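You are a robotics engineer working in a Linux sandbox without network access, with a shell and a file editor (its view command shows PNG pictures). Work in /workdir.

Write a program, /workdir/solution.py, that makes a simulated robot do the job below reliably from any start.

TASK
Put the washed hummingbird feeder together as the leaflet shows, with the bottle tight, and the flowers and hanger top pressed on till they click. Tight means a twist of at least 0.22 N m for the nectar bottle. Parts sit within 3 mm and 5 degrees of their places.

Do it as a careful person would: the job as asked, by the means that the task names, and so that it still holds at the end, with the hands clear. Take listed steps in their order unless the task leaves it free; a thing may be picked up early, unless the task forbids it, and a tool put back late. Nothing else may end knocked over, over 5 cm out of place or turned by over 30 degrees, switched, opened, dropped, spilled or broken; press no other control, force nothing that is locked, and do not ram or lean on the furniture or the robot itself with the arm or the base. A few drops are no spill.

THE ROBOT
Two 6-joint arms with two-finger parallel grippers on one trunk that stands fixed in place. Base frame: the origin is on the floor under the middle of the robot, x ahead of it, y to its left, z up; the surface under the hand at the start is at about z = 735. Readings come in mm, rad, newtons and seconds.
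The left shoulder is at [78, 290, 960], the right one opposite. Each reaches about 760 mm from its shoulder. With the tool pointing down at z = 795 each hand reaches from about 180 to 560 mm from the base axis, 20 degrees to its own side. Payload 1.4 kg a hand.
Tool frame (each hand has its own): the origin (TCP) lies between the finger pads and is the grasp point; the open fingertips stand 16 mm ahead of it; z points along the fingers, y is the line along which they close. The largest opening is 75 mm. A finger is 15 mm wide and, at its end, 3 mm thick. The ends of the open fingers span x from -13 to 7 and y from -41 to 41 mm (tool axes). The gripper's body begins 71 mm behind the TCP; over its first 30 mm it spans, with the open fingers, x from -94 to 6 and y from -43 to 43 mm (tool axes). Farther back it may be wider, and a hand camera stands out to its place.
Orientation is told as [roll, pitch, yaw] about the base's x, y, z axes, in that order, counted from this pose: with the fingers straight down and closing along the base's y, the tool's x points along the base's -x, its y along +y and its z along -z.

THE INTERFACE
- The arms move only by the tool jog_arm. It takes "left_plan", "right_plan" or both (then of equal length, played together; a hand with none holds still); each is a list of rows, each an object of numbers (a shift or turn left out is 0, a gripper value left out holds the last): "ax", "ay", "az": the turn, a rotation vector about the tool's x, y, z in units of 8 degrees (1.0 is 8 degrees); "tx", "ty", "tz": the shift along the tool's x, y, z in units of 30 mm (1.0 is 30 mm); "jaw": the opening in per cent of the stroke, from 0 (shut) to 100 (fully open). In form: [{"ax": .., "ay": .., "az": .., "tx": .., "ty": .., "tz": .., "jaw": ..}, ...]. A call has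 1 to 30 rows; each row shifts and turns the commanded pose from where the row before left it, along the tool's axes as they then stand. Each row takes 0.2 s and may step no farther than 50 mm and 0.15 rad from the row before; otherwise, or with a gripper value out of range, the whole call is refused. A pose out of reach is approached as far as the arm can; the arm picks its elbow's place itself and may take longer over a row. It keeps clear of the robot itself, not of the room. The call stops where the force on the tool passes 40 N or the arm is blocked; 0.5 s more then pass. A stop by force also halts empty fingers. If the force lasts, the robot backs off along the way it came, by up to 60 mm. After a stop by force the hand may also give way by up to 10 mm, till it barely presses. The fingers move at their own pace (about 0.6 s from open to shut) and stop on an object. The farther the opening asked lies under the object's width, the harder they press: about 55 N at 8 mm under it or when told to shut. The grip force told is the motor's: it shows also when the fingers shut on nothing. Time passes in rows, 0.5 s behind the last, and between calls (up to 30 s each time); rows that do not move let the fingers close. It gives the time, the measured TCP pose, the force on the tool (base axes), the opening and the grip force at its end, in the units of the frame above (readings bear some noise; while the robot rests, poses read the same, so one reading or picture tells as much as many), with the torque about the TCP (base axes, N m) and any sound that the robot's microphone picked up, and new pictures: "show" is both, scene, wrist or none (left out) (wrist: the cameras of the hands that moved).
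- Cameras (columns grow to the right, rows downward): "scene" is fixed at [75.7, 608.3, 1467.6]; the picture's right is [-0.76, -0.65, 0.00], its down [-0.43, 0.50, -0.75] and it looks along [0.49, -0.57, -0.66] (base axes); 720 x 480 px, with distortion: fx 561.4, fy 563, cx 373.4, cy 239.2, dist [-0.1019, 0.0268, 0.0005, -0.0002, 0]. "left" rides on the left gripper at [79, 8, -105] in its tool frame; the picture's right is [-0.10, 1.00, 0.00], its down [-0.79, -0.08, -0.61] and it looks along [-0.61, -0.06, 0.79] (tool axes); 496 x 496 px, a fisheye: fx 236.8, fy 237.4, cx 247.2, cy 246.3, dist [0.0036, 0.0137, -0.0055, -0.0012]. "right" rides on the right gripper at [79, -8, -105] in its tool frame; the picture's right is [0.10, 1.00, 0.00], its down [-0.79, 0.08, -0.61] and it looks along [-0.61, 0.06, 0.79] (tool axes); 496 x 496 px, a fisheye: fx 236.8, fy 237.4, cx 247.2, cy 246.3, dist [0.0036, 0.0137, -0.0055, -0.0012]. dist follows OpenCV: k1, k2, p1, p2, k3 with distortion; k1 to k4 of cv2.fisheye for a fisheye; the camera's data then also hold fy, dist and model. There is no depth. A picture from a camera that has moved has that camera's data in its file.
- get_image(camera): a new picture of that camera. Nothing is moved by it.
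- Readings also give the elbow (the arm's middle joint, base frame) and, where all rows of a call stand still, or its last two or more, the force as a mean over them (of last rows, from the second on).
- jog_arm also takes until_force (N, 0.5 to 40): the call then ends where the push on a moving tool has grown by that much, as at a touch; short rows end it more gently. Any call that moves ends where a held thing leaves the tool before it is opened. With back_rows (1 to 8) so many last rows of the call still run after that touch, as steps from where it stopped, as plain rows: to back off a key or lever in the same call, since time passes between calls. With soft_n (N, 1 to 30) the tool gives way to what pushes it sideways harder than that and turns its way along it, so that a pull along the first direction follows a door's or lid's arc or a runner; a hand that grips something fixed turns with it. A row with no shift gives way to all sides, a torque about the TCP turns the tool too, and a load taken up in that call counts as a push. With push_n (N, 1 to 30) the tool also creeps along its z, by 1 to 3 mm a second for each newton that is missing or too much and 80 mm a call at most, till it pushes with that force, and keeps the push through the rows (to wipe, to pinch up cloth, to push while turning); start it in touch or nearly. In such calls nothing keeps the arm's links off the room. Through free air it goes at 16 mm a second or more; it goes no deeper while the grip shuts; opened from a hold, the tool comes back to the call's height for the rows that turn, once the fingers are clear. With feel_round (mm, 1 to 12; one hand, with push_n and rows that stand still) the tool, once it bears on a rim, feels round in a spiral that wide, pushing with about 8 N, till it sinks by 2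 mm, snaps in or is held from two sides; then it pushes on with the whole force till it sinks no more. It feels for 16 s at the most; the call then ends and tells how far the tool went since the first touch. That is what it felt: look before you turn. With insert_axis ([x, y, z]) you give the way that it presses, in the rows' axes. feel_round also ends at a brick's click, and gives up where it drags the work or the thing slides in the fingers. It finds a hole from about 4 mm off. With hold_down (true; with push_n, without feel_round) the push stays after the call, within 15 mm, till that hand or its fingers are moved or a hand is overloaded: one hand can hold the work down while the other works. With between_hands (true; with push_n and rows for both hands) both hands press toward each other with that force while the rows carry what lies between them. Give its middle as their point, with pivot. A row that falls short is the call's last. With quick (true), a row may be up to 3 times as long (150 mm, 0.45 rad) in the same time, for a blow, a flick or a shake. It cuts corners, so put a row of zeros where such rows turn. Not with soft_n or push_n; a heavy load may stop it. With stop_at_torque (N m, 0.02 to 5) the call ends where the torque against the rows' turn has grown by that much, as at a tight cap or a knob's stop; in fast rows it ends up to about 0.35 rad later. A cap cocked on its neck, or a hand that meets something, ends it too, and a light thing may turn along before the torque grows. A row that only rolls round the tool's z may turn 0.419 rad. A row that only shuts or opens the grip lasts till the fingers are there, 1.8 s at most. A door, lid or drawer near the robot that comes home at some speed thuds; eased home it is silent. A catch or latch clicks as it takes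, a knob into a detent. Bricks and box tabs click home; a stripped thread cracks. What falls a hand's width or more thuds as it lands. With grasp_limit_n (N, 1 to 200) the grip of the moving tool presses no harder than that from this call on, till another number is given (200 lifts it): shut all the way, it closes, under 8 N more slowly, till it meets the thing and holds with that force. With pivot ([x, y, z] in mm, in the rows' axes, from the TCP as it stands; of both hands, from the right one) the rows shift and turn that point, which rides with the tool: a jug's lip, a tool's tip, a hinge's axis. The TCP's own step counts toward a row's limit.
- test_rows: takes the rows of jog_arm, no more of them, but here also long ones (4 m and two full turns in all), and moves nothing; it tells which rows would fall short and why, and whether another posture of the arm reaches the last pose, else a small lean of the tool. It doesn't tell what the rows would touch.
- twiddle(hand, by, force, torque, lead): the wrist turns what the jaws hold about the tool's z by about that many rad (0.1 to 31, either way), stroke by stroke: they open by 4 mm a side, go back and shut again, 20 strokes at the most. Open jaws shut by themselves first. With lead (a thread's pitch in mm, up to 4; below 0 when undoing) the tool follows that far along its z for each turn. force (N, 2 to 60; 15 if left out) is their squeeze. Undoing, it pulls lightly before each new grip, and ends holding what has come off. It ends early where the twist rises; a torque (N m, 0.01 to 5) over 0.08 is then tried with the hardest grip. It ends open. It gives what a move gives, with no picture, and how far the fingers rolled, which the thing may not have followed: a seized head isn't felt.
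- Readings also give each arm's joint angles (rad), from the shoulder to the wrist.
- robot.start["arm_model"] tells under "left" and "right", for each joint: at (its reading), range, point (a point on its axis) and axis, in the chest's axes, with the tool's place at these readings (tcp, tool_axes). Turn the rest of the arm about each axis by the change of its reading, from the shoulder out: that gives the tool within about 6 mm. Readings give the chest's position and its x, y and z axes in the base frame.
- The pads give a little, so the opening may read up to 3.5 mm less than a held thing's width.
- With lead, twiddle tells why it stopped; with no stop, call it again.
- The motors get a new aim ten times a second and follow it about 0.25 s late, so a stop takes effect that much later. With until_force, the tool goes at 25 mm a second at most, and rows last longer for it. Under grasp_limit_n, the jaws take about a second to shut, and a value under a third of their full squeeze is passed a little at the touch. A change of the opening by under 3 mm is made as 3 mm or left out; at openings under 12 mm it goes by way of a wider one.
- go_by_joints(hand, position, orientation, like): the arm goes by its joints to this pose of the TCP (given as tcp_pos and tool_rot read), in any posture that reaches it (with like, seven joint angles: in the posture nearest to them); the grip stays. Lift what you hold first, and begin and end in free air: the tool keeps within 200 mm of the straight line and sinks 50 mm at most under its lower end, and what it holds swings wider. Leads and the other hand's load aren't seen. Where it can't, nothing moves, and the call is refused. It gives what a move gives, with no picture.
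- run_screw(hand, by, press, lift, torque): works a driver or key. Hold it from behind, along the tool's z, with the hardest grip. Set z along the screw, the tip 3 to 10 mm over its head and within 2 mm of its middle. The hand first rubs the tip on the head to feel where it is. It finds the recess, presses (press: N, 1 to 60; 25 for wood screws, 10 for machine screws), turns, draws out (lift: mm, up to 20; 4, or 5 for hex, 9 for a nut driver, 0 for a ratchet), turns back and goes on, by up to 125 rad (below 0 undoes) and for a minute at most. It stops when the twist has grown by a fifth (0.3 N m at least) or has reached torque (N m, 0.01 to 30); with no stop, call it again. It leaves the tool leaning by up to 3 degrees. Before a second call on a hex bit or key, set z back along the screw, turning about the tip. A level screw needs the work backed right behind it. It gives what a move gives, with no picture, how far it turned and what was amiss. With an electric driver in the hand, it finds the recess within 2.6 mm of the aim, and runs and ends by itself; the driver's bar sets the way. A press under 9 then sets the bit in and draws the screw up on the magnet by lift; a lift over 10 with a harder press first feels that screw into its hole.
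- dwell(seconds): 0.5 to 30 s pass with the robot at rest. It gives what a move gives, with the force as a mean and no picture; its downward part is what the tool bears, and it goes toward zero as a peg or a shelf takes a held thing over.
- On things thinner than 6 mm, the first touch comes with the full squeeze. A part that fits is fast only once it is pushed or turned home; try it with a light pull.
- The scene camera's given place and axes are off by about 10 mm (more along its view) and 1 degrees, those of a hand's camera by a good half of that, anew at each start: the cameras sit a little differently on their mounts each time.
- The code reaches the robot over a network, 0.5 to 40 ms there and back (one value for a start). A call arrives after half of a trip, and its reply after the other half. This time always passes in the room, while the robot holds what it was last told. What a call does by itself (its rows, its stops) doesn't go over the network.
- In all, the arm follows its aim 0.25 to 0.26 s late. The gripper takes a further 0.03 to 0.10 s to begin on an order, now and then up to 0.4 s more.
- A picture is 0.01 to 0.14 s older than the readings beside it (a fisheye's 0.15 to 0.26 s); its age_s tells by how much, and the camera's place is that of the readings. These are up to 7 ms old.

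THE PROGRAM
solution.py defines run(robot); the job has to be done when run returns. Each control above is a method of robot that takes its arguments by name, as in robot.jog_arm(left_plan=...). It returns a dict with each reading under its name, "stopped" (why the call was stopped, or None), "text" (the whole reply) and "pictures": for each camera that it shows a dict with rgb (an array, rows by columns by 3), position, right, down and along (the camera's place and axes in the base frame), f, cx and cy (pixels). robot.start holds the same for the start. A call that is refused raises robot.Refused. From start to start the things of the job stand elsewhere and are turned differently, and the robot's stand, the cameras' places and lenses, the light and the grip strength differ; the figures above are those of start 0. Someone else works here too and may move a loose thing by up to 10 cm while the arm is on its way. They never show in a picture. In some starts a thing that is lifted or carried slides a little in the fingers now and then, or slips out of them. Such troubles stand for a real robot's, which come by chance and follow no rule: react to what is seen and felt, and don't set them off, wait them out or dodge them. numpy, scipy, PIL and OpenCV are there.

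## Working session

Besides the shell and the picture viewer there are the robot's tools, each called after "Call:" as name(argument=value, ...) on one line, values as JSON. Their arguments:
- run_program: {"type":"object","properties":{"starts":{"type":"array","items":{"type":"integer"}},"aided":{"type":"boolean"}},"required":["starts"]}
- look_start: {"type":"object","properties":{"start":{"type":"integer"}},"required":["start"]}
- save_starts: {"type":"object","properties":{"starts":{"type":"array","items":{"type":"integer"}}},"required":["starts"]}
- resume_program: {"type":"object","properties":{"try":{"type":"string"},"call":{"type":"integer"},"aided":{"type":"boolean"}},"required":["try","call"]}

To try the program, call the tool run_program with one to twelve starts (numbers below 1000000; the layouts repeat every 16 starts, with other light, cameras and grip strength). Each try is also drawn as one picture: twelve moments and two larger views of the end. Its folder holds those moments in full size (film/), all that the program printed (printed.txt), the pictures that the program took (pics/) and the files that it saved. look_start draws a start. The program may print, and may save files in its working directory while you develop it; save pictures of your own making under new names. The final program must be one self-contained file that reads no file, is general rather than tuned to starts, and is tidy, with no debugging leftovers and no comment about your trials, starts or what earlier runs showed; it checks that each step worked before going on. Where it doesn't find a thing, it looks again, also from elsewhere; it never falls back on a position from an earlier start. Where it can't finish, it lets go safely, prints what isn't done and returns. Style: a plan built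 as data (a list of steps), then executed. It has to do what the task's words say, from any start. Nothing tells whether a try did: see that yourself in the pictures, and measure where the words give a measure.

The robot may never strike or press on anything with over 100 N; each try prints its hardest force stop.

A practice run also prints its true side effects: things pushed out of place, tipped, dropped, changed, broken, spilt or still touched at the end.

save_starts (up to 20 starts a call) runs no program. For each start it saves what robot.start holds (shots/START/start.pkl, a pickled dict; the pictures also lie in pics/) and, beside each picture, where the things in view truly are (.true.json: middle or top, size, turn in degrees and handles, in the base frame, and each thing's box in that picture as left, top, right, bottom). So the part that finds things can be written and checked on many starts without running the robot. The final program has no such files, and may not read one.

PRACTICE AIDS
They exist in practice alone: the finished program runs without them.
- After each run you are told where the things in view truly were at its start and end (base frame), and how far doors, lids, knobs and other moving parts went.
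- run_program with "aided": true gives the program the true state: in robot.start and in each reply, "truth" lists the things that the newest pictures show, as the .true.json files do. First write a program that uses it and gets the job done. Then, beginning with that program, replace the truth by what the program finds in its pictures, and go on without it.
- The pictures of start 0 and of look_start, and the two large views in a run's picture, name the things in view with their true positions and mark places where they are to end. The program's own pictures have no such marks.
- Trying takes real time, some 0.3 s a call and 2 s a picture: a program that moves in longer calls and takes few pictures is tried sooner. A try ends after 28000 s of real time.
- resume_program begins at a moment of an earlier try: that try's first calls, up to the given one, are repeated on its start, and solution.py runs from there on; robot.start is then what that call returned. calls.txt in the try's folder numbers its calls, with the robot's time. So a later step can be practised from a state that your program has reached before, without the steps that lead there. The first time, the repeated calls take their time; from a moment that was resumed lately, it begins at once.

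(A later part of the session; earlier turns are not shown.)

```bash
cd /workdir && wc -l dev/src/*.py && cat dev/src/a_geom.py dev/src/b_parts.py
```

```text
  208 dev/src/a_geom.py
   57 dev/src/b_parts.py
  191 dev/src/c_vision.py
  200 dev/src/d_arm.py
   98 dev/src/e_world.py
  184 dev/src/f_plan.py
  198 dev/src/g_find.py
   92 dev/src/h_start.py
 1228 total
import itertools
from collections import namedtuple
from functools import lru_cache

import cv2
import numpy as np
from scipy.optimize import least_squares
from scipy.spatial import ConvexHull
from scipy.spatial.transform import Rotation

# ---------------------------------------------------------------------------
# Frames (4 x 4 matrices, millimetres)
# ---------------------------------------------------------------------------

rad = np.radians
norm = np.linalg.norm
X, Y, Z = np.eye(3)


def frame(R=np.eye(3), p=(0, 0, 0)):
    T = np.zeros(np.broadcast_shapes(np.shape(R)[:-2], np.shape(p)[:-1]) + (4, 4))
    T[..., :3, :3], T[..., :3, 3], T[..., 3, 3] = R, p, 1
    return T


def shift(*p):
    return frame(p=p[0] if len(p) == 1 else p)


def rot(v):
    return Rotation.from_rotvec(np.array(v, float)).as_matrix()


def turn(v):
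    return frame(rot(v))


def rotvec(R):
    return Rotation.from_matrix(R[..., :3, :3]).as_rotvec()


def inv(T):
    back = np.swapaxes(T[..., :3, :3], -1, -2)
    return frame(back, -(back @ T[..., :3, 3:])[..., 0])


def apply(T, p):
    """Points moved by one frame, or by each of several."""
    return np.asarray(p, float) @ np.swapaxes(T[..., :3, :3], -1, -2) + (T[:3, 3] if T.ndim == 2 else T[:, None, :3, 3])


def unit(v):
    return v / np.maximum(norm(v, axis=-1, keepdims=True), 1e-12)


def angle(a, b):
    return np.degrees(np.arccos(np.clip(unit(a) @ unit(b), -1, 1)))


def heading(T):
    return np.arctan2(T[1, 0] - T[0, 1], T[0, 0] + T[1, 1])


def swing(a, b):
    """The shortest rotation that takes direction a to direction b."""
    axis = np.cross(a, b)
    if norm(axis) < 1e-9:
        axis = np.cross(a, [0.6, 0.48, 0.64])
    return rot(unit(axis) * rad(angle(a, b)))


def nudge(T, d):
    """T shifted by d[:3] and turned about its own origin by d[3:]."""
    return frame(rot(d[3:]) @ T[:3, :3], T[:3, 3] + d[:3])


def gap(A, B):
    """The nudge that takes A to B."""
    return np.concatenate([B[..., :3, 3] - A[..., :3, 3], rotvec(B @ inv(A))], -1)


def spread(mm, deg, R=None):
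    """Covariance of a nudge, from its deviations along and about the axes R."""
    s = np.r_[np.broadcast_to(mm, 3), rad(np.broadcast_to(deg, 3))]
    B = np.kron(np.eye(2), np.eye(3) if R is None else R[:3, :3])
    return B @ np.diag(s ** 2) @ B.T


# ---------------------------------------------------------------------------
# Shapes: unions of convex solids, with the edges that show in a picture
# ---------------------------------------------------------------------------

WHITE, GREEN, YELLOW, RED, BLACK, CLEAR = range(6)


def ring(r, z, n=24, phase=0.0, at=(0, 0)):
    a = phase + np.arange(n) * 2 * np.pi / n
    return np.c_[at[0] + r * np.cos(a), at[1] + r * np.sin(a), np.full(n, z)]


def lathe(profile, n=24, phase=0.0, at=(0, 0)):
    return np.vstack([ring(r, z, n, phase, at) for r, z in profile])


def box(xs, ys, zs):
    return np.array(list(itertools.product(xs, ys, zs)), float)


def around(n, corners):
    return [apply(turn(Z * 2 * np.pi * k / n), corners) for k in range(n)]


class Solid:
    """A convex body: the hull of its corners."""

    def __init__(self, corners):
        self.corners = corners
        self.hull = ConvexHull(corners)
        _, first = np.unique(self.hull.equations.round(4) + 0.0, axis=0, return_index=True)
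        self.planes = self.hull.equations[first]
        self.middle = (corners.min(0) + corners.max(0)) / 2
        self.radius = norm(corners - self.middle, axis=1).max()

    def distance(self, p):
        """How far points lie outside (a lower bound); negative inside."""
        return (p @ self.planes[:, :3].T + self.planes[:, 3]).max(-1)

    def crossed(self, eye, p, grow):
        """Whether the sight lines from eye to the points pass through the body."""
        at_eye = self.planes[:, :3] @ eye + self.planes[:, 3] - grow
        rate = (p - eye) @ self.planes[:, :3].T
        t = -at_eye / np.where(abs(rate) < 1e-9, 1e-9, rate)
        entry = np.where(rate < 0, t, 0).max(1)
        return entry < np.minimum(np.where(rate >= 0, t, 1).min(1), 1)

    def edges(self):
        """(end, end, normal, normal) for each edge between two faces."""
        hull = self.hull
        for f, (corners, others) in enumerate(zip(hull.simplices, hull.neighbors)):
            for k, g in enumerate(others):
                n1, n2 = hull.equations[f, :3], hull.equations[g, :3]
                if f < g and n1 @ n2 < 0.9998:
                    yield *self.corners[np.delete(corners, k)], n1, n2


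EDGE = np.dtype([("p", float, 3), ("along", float, 3), ("n1", float, 3), ("n2", float, 3),
                 ("colour", int), ("sharp", bool), ("hole", bool)])


class Shape:
    """Solids as (corners, colour); holes as (outline, normal of the face that they open on)."""

    def __init__(self, solids, holes=(), step=2.0, seam=0.01):
        self.solids = [Solid(corners) for corners, _ in solids]
        self.colours = [colour for _, colour in solids]
        rows = []
        for solid, colour in zip(self.solids, self.colours):
            for a, b, n1, n2 in solid.edges():
                rows += [(p, unit(b - a), n1, n2, colour, n1 @ n2 < 0.6 and colour != BLACK, False) for p in self.dots(a, b, step)]
        edges = np.array(rows, EDGE)
        free = np.ones(len(edges), bool)
        for solid in self.solids:
            for n in (edges["n1"], edges["n2"]):
                free &= solid.distance(edges["p"] + 0.2 * n) > seam
        rows = []
        for outline, n in holes:
            for a, b in zip(outline, np.roll(outline, 1, 0)):
                outward = unit((a + b) / 2 - outline.mean(0))
                rows += [(p, unit(b - a), n, -outward, WHITE, True, True) for p in self.dots(a, b, step)]
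        self.edges = np.concatenate([edges[free], np.array(rows, EDGE)])
        self.corners = np.vstack([s.corners for s in self.solids])
        self.middle = (self.corners.min(0) + self.corners.max(0)) / 2
        self.radius = norm(self.corners - self.middle, axis=1).max()

    @staticmethod
    def dots(a, b, step):
        n = max(1, int(norm(b - a) / step))
        return [a + (b - a) * (k + 0.5) / n for k in range(n)]

    @classmethod
    def joined(cls, placed):
        """One shape out of (shape, pose) pairs."""
        whole = cls.__new__(cls)
        whole.solids = [Solid(apply(pose, solid.corners)) for shape, pose in placed for solid in shape.solids]
        whole.colours = [colour for shape, _ in placed for colour in shape.colours]
        whole.edges = np.concatenate([shape.edges for shape, _ in placed])
        poses = np.concatenate([[pose] * len(shape.edges) for shape, pose in placed])
        for field in ("p", "along", "n1", "n2"):
            whole.edges[field] = np.einsum("nij,nj->ni", poses[:, :3, :3], whole.edges[field])
        whole.edges["p"] += poses[:, :3, 3]
        return whole

    def hides(self, eye, p, grow=-0.15):
        """Which points the shape hides from the eye (all in the shape's frame)."""
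        hidden = np.zeros(len(p), bool)
        rays = unit(p - eye)
        for solid, colour in zip(self.solids, self.colours):
            to = solid.middle - eye
            near = np.flatnonzero(~hidden & (to @ to - (rays @ to) ** 2 < (solid.radius + grow + 1) ** 2))
            if len(near) and colour != CLEAR:
                hidden[near] = solid.crossed(eye, p[near], grow)
        return hidden

    def distance(self, p):
        return np.min([s.distance(p) for s in self.solids], axis=0)


from devlog import log, trace, sketch, keep, keep_view  # dev
from a_geom import *  # dev
# The parts. Each has its origin at the middle of its underside, with z up as it is assembled.

HEX = 1 / np.cos(np.pi / 6)
PEG_RADIUS, PIN_RADIUS = 80.0, 47.0


def make_dish():
    inner, outer = 61.8, 65.1
    wall = np.array([[r, s * r * np.tan(np.pi / 6), z] for r in (inner, outer) for s in (-1, 1) for z in (0, 25.1)])
    solids = [lathe([(inner * HEX, 0), (inner * HEX, 3)], 6, np.pi / 6), lathe([(10.9, 3), (10.9, 51.5), (9.9, 52.5)])]
    solids += around(6, wall) + around(6, box((outer, 90), (-7.9, 7.9), (0, 3.1)))
    solids += around(6, box((PEG_RADIUS - 2.8, PEG_RADIUS + 2.8), (-2.8, 2.8), (3.1, 19.2)))
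    return Shape([(s, WHITE) for s in solids], step=2.5)


def make_cover():
    plate = lathe([(68.8 * HEX, 0), (68.8 * HEX, 9.2), (67.8 * HEX, 10.1)], 6, np.pi / 6)
    studs = [lathe([(18.9, 10.1), (18.9, 22)], 32), *around(6, lathe([(4, 10.1), (4, 17.2), (3.2, 18)], 16, at=(PIN_RADIUS, 0)))]
    feet = [ring(18.9, 10.1, 32), *around(6, ring(4, 10.1, 12, at=(PIN_RADIUS, 0)))]
    return Shape([(plate, RED)] + [(s, WHITE) for s in studs], [(h, Z) for h in (ring(11.8, 22), *feet)], step=2.5)


def make_perch():
    bar = apply(shift(29.1, 0, 3.1) @ turn(X * np.pi / 2), lathe([(2.6, -18.7), (3.4, -17.9), (3.4, 17.9), (2.6, 18.7)], 16))
    solids = [box((-7.95, 7.95), (-7.95, 7.95), (0, 15)), box((7.95, 29.1), (-2.9, 2.9), (0.1, 5)), bar]
    holes = [(ring(3.65 * 2 ** 0.5, z, 4, np.pi / 4), n) for z, n in ((15, Z), (0, -Z))]
    return Shape([(s, GREEN) for s in solids], holes, step=1.2)


def make_flower():
    solids = [lathe([(9, 0), (9, 12.1)])] + around(5, lathe([(8.26, 12.1), (8.26, 16.6)], 36, at=(6.27, 0)))
    return Shape([(s, YELLOW) for s in solids], [(ring(4.4, 0), -Z), (ring(4.4, 16.6), Z)], step=1.2)


def make_bottle():
    solids = [(lathe([(21.2, 0), (21.2, 15.3)], 32), RED), (lathe([(5.1, 122), (5.1, 132.8), (4.1, 133.8)], 16), RED),
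              (lathe([(16, 15.3), (28, 40.5), (28, 111), (20, 122)], 32), CLEAR)]
    return Shape(solids, [(ring(12, 0), -Z)])


def make_hanger():
    hoop = [apply(shift(0, 0, 30.4) @ turn(Y * k * np.pi / 8) @ shift(10, 0, 0), ring(2.4, 0, 12)) for k in range(17)]
    solids = [lathe([(28, 0), (28, 8.4), (17.6, 15.3), (5, 20.9)], 40)] + [np.vstack(pair) for pair in zip(hoop, hoop[1:])]
    return Shape([(s, RED) for s in solids], step=1.5, seam=0.12)


SHAPES = {"dish": make_dish(), "cover": make_cover(), "perch": make_perch(),
          "flower": make_flower(), "bottle": make_bottle(), "hanger": make_hanger()}
ROUND = ("flower", "hanger", "bottle")
FOLD = {"dish": 6, "cover": 6, "perch": 1, "flower": 24, "bottle": 24, "hanger": 24}  # like positions in a full turn


def aligned(kind, pose, like):
    """The pose, turned about its axis to the like position that is nearest to another."""
    spin, step = heading(inv(pose) @ like), 2 * np.pi / FOLD[kind]
    return pose @ turn(Z * (spin if kind in ROUND else step * round(spin / step)))
```

```bash
cd /workdir && cat dev/src/c_vision.py dev/src/d_arm.py
```

```text
from a_geom import *  # dev
# ---------------------------------------------------------------------------
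# Pictures, and fitting a shape's edges to them
# ---------------------------------------------------------------------------

# Rows: brightness, and mixes of r, g, b that stand out on green, yellow and red plastic.
CHANNELS = np.array([[0.3, 0.5, 0.2], [-1, 1, 0], [-0.5, 1, -0.5], [1, -1, 0]], np.float32)

EDGE_NOISE = 0.7  # px; neighbouring edge points err together

Fit = namedtuple("Fit", "pose cov score count")


def camera_pose(picture):
    axes = np.array([picture["right"], picture["down"], picture["along"]]).T
    return frame(rot(rotvec(axes)), picture["position"])


class View:
    """A picture and the pose of its camera (x right, y down, z ahead)."""

    def __init__(self, picture, pose, white=(180, 180, 180)):
        self.rgb = np.asarray(picture["rgb"])
        self.hsv = cv2.cvtColor((self.rgb / white).astype(np.float32), cv2.COLOR_RGB2HSV)
        self.pose = pose
        self.focal = np.array([picture["f"], picture.get("fy", picture["f"])])
        self.centre = np.array([picture["cx"], picture["cy"]])
        self.dist = np.array(picture["dist"], float)
        self.fisheye = picture["model"] == "fisheye"
        self.screens = []  # (shape, pose, margin) of what stands in the way
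        linear = 180 * (self.rgb / np.float32(180)) ** 2.2  # blur leaves edges in their place only in linear light
        smooth = cv2.GaussianBlur(linear, (0, 0), 0.6) @ CHANNELS.T
        self.slopes = [cv2.Scharr(smooth, cv2.CV_32F, *d) / 32 for d in ((1, 0), (0, 1))]
        self.light = 2.2 * cv2.GaussianBlur(smooth[..., 0], (0, 0), 1.5) + 8

    def project(self, p):
        q = apply(inv(self.pose), p)
        r = np.maximum(norm(q[..., :2], axis=-1, keepdims=True), 1e-9)
        k = self.dist
        if self.fisheye:
            a = np.minimum(np.arctan2(r, q[..., 2:]), 1.5)
            bent = a * np.polyval([k[3], k[2], k[1], k[0], 1], a * a)
        else:
            a = np.minimum(r / np.maximum(q[..., 2:], 1e-6), 1.5)
            bent = a * np.polyval([k[4], k[1], k[0], 1], a * a)
        return q[..., :2] / r * bent * self.focal + self.centre

    def rays(self, uv):
        uv = np.asarray(uv, float).reshape(-1, 1, 2)
        K = np.array([[self.focal[0], 0, self.centre[0]], [0, self.focal[1], self.centre[1]], [0, 0, 1]])
        flat = (cv2.fisheye.undistortPoints if self.fisheye else cv2.undistortPoints)(uv, K, self.dist)
        return unit(np.c_[flat[:, 0], np.ones(len(uv))]) @ self.pose[:3, :3].T

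    def on_level(self, uv, z):
        """Where the sight lines through pixels meet the height z."""
        rays, eye = self.rays(uv), self.pose[:3, 3]
        return eye + rays * (z - eye[2]) / np.minimum(rays[:, 2:], -1e-3)

    def inside(self, uv):
        height, width = self.rgb.shape[:2]
        ok = (uv > 3).all(-1) & (uv[..., 0] < width - 4) & (uv[..., 1] < height - 4)
        return ok & (norm(uv - self.centre, axis=-1) < 258) if self.fisheye else ok

    def sees(self, p):
        ok = self.inside(self.project(p))
        for shape, pose, margin in self.screens:
            back = inv(pose)
            ok[ok] = ~shape.hides(apply(back, self.pose[:3, 3]), apply(back, p[ok]), margin)
        return ok

    def sample(self, image, uv):
        uv = uv.astype(np.float32)
        return cv2.remap(image, uv[..., 0], uv[..., 1], cv2.INTER_LINEAR, borderMode=cv2.BORDER_REPLICATE)


class Outline:
    """The edge points of a shape that a view shows, and how they move with the shape."""

    def __init__(self, view, shape, pose, most=400):
        eye = apply(inv(pose), view.pose[:3, 3])
        e = shape.edges
        sight = unit(eye - e["p"])
        c1, c2 = (sight * e["n1"]).sum(1), (sight * e["n2"]).sum(1)
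        rim = (c1 > 0) != (c2 > 0)
        crease = e["sharp"] & (np.minimum(c1, c2) > 0.12)
        index = np.flatnonzero(np.where(e["hole"], c1 > 0.2, rim | crease))
        index = index[view.sees(apply(pose, e["p"][index]))]
        index = index[~shape.hides(eye, e["p"][index])]
        self.count = len(index)
        if len(index) > most:
            index = index[np.linspace(0, len(index) - 1, most).astype(int)]
        e, c1, c2, rim = e[index], c1[index], c2[index], rim[index]
        self.view, self.index, self.edges, self.rim = view, index, e, rim & ~e["hole"]
        # "face" is the visible (else the upper) face; the picture normal points off it.
        up1, up2 = e["n1"] @ pose[2, :3], e["n2"] @ pose[2, :3]
        first = (e["hole"] | np.where(rim, c1 > 0, up1 > up2))[:, None]
        face, other = np.where(first, e["n1"], e["n2"]), np.where(first, e["n2"], e["n1"])
        off = unit(other - face * (other * face).sum(1, keepdims=True))
        outward = np.where(self.rim[:, None], face + other, off) @ pose[:3, :3].T
        self.lit = e["hole"] | (e["sharp"] & (e["colour"] == WHITE) & (face @ pose[2, :3] > 0.8))
        p = apply(pose, e["p"])
        self.uv = view.project(p)
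        slope = np.stack([view.project(p + 0.01 * d) - self.uv for d in np.eye(3)], -1) / 0.01
        self.along = unit(np.einsum("nij,nj->ni", slope, e["along"] @ pose[:3, :3].T))
        self.normal = self.along[:, ::-1] * [1, -1]
        self.normal *= np.where(np.einsum("ni,nij,nj->n", self.normal, slope, outward) < 0, -1, 1)[:, None]
        pull = np.einsum("ni,nij->nj", self.normal, slope)
        self.J = np.c_[pull, np.cross(p - pose[:3, 3], pull)]

    def peaks(self, offsets):
        """Where along its normal the picture looks like each edge, and how much."""
        view, colour = self.view, self.edges["colour"]
        uv = self.uv[:, None] + offsets[None, :, None] * self.normal[:, None]
        gx, gy = (sum(view.sample(g, uv + d * self.along[:, None]) for d in (-1, 0, 1)) / 3 for g in view.slopes)
        across = gx * self.normal[:, :1, None] + gy * self.normal[:, 1:, None]
        lengthwise = gx * self.along[:, :1, None] + gy * self.along[:, 1:, None]
        bright = across[..., 0]
        bright = np.where(self.lit[:, None], -bright, abs(bright))
        bright = np.where((colour == BLACK)[:, None] & self.rim[:, None], across[..., 0], bright)
        bright = np.maximum(bright - 0.5 * abs(lengthwise[..., 0]), 0)
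        rows, tinted = np.arange(len(colour)), np.isin(colour, (GREEN, YELLOW, RED))
        channel = np.where(tinted, colour, 0)
        tint = -across[rows, :, channel] - 0.5 * abs(lengthwise[rows, :, channel])
        mixed = np.maximum(tint + 0.4 * bright, 0)
        strength = np.where((tinted & self.rim)[:, None], mixed, np.where(tinted[:, None], 0.7, 1) * bright)
        a, b, c = strength[:, :-2], strength[:, 1:-1], strength[:, 2:]
        peak = (b > a) & (b >= c)
        place = offsets[1:-1] + (offsets[1] - offsets[0]) * 0.5 * (a - c) / np.minimum(a - 2 * b + c, -1e-9) * peak
        b = b / view.sample(view.light, uv[:, 1:-1])
        return place, peak * b ** 2 / (b ** 2 + 0.02 ** 2) * (b / (b + 0.05) + 0.6) / 1.4


def fit_shape(views, shape, pose, cov, start=None, search=True):
    """The pose near (pose, cov) at which the shape's edges best match the views."""
    prior, weight = pose, np.linalg.inv(cov)
    pose = prior if start is None else start
    rng = np.random.default_rng(0)
    stages = ([2.5, 0.9] if search else []) + [None, None, None]
    for blur, stage in zip((2.0, 1.2, 1.5, 0.8, 0.6)[-len(stages):], stages):
        outlines = [o for o in (Outline(v, shape, pose) for v in views) if len(o.uv)]
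        if sum(len(o.uv) for o in outlines) < 12:
            return Fit(prior, cov, 0.0, 0)
        J = np.vstack([o.J for o in outlines])
        sigma = np.sqrt(np.einsum("ni,ij,nj->n", J, cov, J))
        reach = np.ceil(np.clip(stage * np.percentile(sigma, 80), 4, 32)) if stage else 4
        offsets = np.arange(-reach, reach + 0.1, 0.5)
        place, mass = map(np.vstack, zip(*(o.peaks(offsets) for o in outlines)))
        away = gap(prior, pose)
        if stage:
            step = vote(J, mass, offsets[1:-1], cov * (stage / 2.5) ** 2, weight, away, blur, rng)
        else:
            step = np.zeros(6)
            for _ in range(4):
                miss = place - (J @ step)[:, None]
                like = mass * np.exp(-0.5 * (miss / blur) ** 2)
                best = like.argmax(1)[:, None]
                w, target = (np.take_along_axis(a, best, 1)[:, 0] for a in (like, place))
                info = (J.T * w) @ J / EDGE_NOISE ** 2 + weight
                step = np.linalg.solve(info, (J.T * w) @ target / EDGE_NOISE ** 2 - weight @ away)
        pose = nudge(pose, step)
    return Fit(pose, np.linalg.inv(info), float(w.mean()), sum(o.count for o in outlines))


def best_fit(views, shape, pose, cov, tries):
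    """The best of several fits, begun at the pose and at random places round it."""
    steps = np.random.default_rng(0).multivariate_normal(np.zeros(6), cov, tries, method="eigh")
    steps[0] = 0
    return max((fit_shape(views, shape, pose, cov, nudge(pose, step)) for step in steps), key=lambda fit: fit.score)


def vote(J, mass, offsets, cov, weight, away, blur, rng, tries=1500):
    """Random search for the nudge that lays most edge points on picture edges."""
    keep = np.linspace(0, len(J) - 1, min(len(J), 200)).astype(int)
    J, mass = J[keep].astype(np.float32), mass[keep]
    middle, rows = np.zeros(6), np.arange(len(J))
    for width in (2.0 * blur, 1.5 * blur, 1.2 * blur, blur, 0.8 * blur):
        field = np.zeros(mass.shape, np.float32)
        for k in range(-int(5 * width), int(5 * width) + 1):
            lo, hi = max(k, 0), mass.shape[1] + min(k, 0)
            if hi > lo:
                field[:, lo:hi] = np.maximum(field[:, lo:hi], mass[:, lo - k:hi - k] * np.exp(-0.125 * (k / width) ** 2))
        field[:, [0, -1]] = 0
        steps = np.vstack([middle, rng.multivariate_normal(middle, cov, tries, method="eigh")])
        cells = np.clip(np.rint((steps.astype(np.float32) @ J.T - offsets[0]) * 2), 0, len(offsets) - 1).astype(int)
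        total = steps + away
        score = field[rows, cells].mean(1) - 0.004 * ((total @ weight) * total).sum(1)
        best = steps[np.argsort(-score)[:30]]
        middle = best[0]
        cov = (best - middle).T @ (best - middle) / len(best) * 0.7 + cov * 0.03
    return middle

from c_vision import *  # dev
# ---------------------------------------------------------------------------
# The arms
# ---------------------------------------------------------------------------

AXES = (2, 1, 1, 1, 0, 2)
LINKS = np.array([[20.4, 0, 0], [0, 0, 264], [-59.9, 0, 245], [0.4, 0, 74.5], [0, 0, 0], [44, 0, 165.7]])
MASSES = np.array([0, 1.47, 0.98, 0.47, 0.4, 0.7])
FOREARM, STRAIGHT = norm(LINKS[2]), np.arctan2(59.9, 245)
LOWEST = np.array([-2.5, -1.53, STRAIGHT + 0.1, -1.53, -1.53, -2.05])
HIGHEST = np.array([2.5, 2.05, 3.05, 1.53, 1.53, 2.05])
DOWN = np.diag([-1.0, 1, -1])
STIFFNESS = np.array([80, 80, 80, 10, 10, 10]) * 1000.0  # N mm a radian
WIDEST = 75.0

# What parts the true arm from its readings: joint offsets, the joints' give per N m, a shift of the shoulder.
USUAL_FLAWS = np.r_[np.zeros(6), rad([0, 0.06, 0.01, 0.4, 0.5, 2.0]), np.zeros(3)]
FLAW_SPREAD = np.r_[rad([2, 1.5, 1.5, 4, 4, 4]), rad([0.01, 0.02, 0.03, 0.15, 0.5, 0.5]), 15, 15, 15]


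def about(axis, a):
    """Rotations about a coordinate axis by an array of angles."""
    i, j = (axis + 1) % 3, (axis + 2) % 3
    R = np.zeros(np.shape(a) + (3, 3))
    R[..., axis, axis] = 1
    R[..., i, i] = R[..., j, j] = np.cos(a)
    R[..., j, i], R[..., i, j] = np.sin(a), -np.sin(a)
    return R


def forward(q):
    """The tool's pose from the shoulder, and the torque of the arm's weight on each joint."""
    R, p, points, axes = np.eye(3), np.zeros(q.shape[:-1] + (3,)), [], []
    for k, axis in enumerate(AXES):
        R = R @ about(axis, q[..., k])
        points.append(p)
        axes.append(R[..., axis])
        p = p + R @ LINKS[k]
    middles = [(a + b) / 2 for a, b in zip(points, points[1:])] + [p + R @ [-30, 0, -90]]
    levers = [sum(MASSES[m] * (middles[m] - points[k]) for m in range(k, 6)) for k in range(6)]
    return frame(R, p), np.stack([(np.cross(r, -0.00981 * Z) * a).sum(-1) for r, a in zip(levers, axes)], -1)


def inverse(T):
    """Joint angles for tool poses; the elbow comes out straight where they are out of reach."""
    wrist = T[..., :3, 3] - T[..., :3, :3] @ LINKS[5]
    yaw = np.arctan2(wrist[..., 1], wrist[..., 0])
    M = about(2, -yaw) @ T[..., :3, :3]
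    pitch = np.arctan2(M[..., 0, 2], M[..., 2, 2]) % (2 * np.pi)
    w = (about(2, -yaw) @ wrist[..., None])[..., 0] - about(1, pitch) @ LINKS[3] - LINKS[0]
    upper = LINKS[1, 2]
    bend = np.arccos(np.clip(((w * w).sum(-1) - upper ** 2 - FOREARM ** 2) / (2 * upper * FOREARM), -1, 1))
    lift = np.arctan2(w[..., 0], w[..., 2]) - np.arctan2(FOREARM * np.sin(bend), upper + FOREARM * np.cos(bend))
    return np.stack([yaw, lift, bend + STRAIGHT, pitch - lift - bend - STRAIGHT,
                     -np.arcsin(np.clip(M[..., 1, 2], -1, 1)), np.arctan2(M[..., 1, 0], M[..., 1, 1])], -1)


def leeway(q):
    """How far joint angles stay from their nearest limit (rad)."""
    return np.minimum(q - LOWEST, HIGHEST - q).min(-1)


def upright(azimuth, lean, roll=0.0):
    """A tool orientation: fingers leaning from straight down toward an azimuth, rolled about themselves."""
    return about(2, azimuth) @ about(1, -lean) @ DOWN @ about(2, roll)


# The hand in the tool's frame. Finger sections: z, back face x, thickness.
FINGER = [(16, -4.3, 2.5), (6, -16.1, 4.3), (-5, -25.5, 5.7), (-20, -37.6, 10.3), (-36, -50.5, 17), (-52, -67.3, 23.2)]
TIP = 16.0


@lru_cache(None)
def make_hand(width):
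    cuts = [box((back, 6 + 0.02 * (TIP - z)), (width / 2 + 0.04 * (TIP - z), width / 2 + thick), (z,)) for z, back, thick in FINGER]
    solids = [np.vstack(pair) * [1, s, 1] for pair in zip(cuts, cuts[1:]) for s in (1, -1)]
    half = max(43, width / 2 + 24)
    hand = Shape([(s, BLACK) for s in solids + [box((-94, 7), (-half, half), (-100, -62))]], step=1.0, seam=0.15)
    hand.edges = hand.edges[hand.edges["p"][:, 2] > -45]
    return hand


class Mishap(Exception):
    """Something did not go as it should; the step is taken up again from what is then seen."""


class Arm:
    """One arm: its readings, where its hand truly is, and its moves. Poses are the true tool's."""

    def __init__(self, robot, name):
        self.robot, self.name = robot, name
        self.side = 1 if name == "left" else -1
        self.root = np.add(robot.start["chest position"], (60, 300 * self.side, 0))
        self.flaws = USUAL_FLAWS
        self.white = np.full(3, 180.0)  # the colour of the grey mat in this hand's camera
        self.held = self.in_hand = None  # the part in the fingers, and its pose in the tool's frame
        self.read(robot.start)
        self.aim = self.q  # the joint angles last commanded
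        self.mount = inv(shift(self.root) @ forward(self.q)[0]) @ camera_pose(robot.start["pictures"][name])

    def read(self, reply):
        R = Rotation.from_euler("xyz", reply[self.name + "_tool_rot"]).as_matrix() @ DOWN
        self.q = inverse(frame(R, reply[self.name + "_tcp_pos"] - self.root))
        self.width = reply[self.name + "_width"]
        self.force, self.moment = np.array(reply[self.name + "_ft_force"]), np.array(reply[self.name + "_moment"])
        self.heard = reply.get("heard") or ""

    def tool(self, q, flaws=None):
        flaws = self.flaws if flaws is None else flaws
        return shift(self.root + flaws[12:]) @ forward(q + flaws[:6] + flaws[6:12] * forward(q)[1])[0]

    def joints(self, T):
        """The readings at which the tool truly has these poses; past a limit where it cannot."""
        true = inverse(shift(-self.root - self.flaws[12:]) @ T)
        q = true - self.flaws[:6] - self.flaws[6:12] * forward(true)[1]
        q[..., 2] = np.where(true[..., 2] < LOWEST[2], STRAIGHT, q[..., 2])
        return q

    @property
    def pose(self):
        return self.tool(self.q)

    def jog(self, rows, **options):
        try:
            reply = self.robot.jog_arm(**{self.name + "_plan": rows}, **options)
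        except self.robot.Refused as why:
            raise Mishap(f"a move was refused ({why})") from why
        self.read(reply)
        trace(self, rows, options, reply)  # dev
        if reply["stopped"]:
            self.aim = self.q
            raise Mishap(f"the {self.name} arm stopped ({reply['stopped']})")
        return reply

    def command(self, aims):
        """Commands joint angles, one row each."""
        for first in range(0, len(aims), 30):
            some = np.clip(aims[first:first + 30], LOWEST - 0.03, HIGHEST + 0.03)
            poses = forward(np.vstack([self.aim, some]))[0]
            self.jog([row(step) for step in inv(poses[:-1]) @ poses[1:]])
            self.aim = some[-1]

    def follow(self, path):
        """Moves through joint angles, the command staying as far ahead of the readings as it is."""
        self.command(path + self.aim - self.q)

    def travel(self, path):
        """Moves through joint angles, the command's lead fading on the way."""
        self.command(path + np.linspace(self.aim - self.q, 0, len(path) + 1)[1:])

    def glide(self, goal, pace=10.0):
        """Moves in a straight line, pace millimetres a row."""
        path = self.joints(line(self.pose, goal, pace))
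        if leeway(path).min() < -0.03:
            raise Mishap("a place is out of reach")
        self.follow(path)

    def settle(self, goal, within=0.9, tries=6):
        """Corrects for the joints' friction until the tool rests at the goal."""
        for _ in range(tries):
            miss = gap(self.pose, goal)
            if norm(miss * [1, 1, 1, 30, 30, 30]) < within:
                break
            self.glide(nudge(self.pose, 0.8 * miss))

    def lead(self, force, point):
        """How far the command must lead the joints for a point of the tool to press with a force."""
        motion = gap(self.pose, self.tool(self.q + 1e-5 * np.eye(6))) / 1e-5
        return motion @ np.r_[force, np.cross(point - self.pose[:3, 3], force)] / STIFFNESS

    def jaws(self, width):
        self.jog([{"jaw": float(np.clip(100 * width / WIDEST, 0, 100))}, {}, {}])

    def look(self):
        picture = self.jog([{}, {}], show="wrist")["pictures"][self.name]
        view = View(picture, self.pose @ self.mount, self.white)
        view.screens.append((make_hand(round(self.width)), self.pose, 1.0))
        keep_view(self, picture, view)  # dev
        return view


def row(step):
    turned, shifted = np.degrees(rotvec(step)) / 8, step[:3, 3] / 30
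    return dict(zip(("ax", "ay", "az", "tx", "ty", "tz"), map(float, (*turned, *shifted))))


def line(start, goal, pace):
    whole = gap(start, goal)
    n = int(max(norm(whole[:3]) / pace, norm(whole[3:]) / (0.006 * pace))) + 1
    return np.array([nudge(start, whole * k / n) for k in range(1, n + 1)])


def sweep(a, b, pace=30.0):
    """Joint angles from a to b, in steps of at most pace millimetres."""
    for n in itertools.count(1):
        path = np.linspace(a, b, n + 1)
        T = forward(path)[0]
        steps = inv(T[:-1]) @ T[1:]
        if norm(steps[:, :3, 3], axis=1).max() < pace and norm(rotvec(steps), axis=1).max() < 0.004 * pace:
            return path[1:]
```

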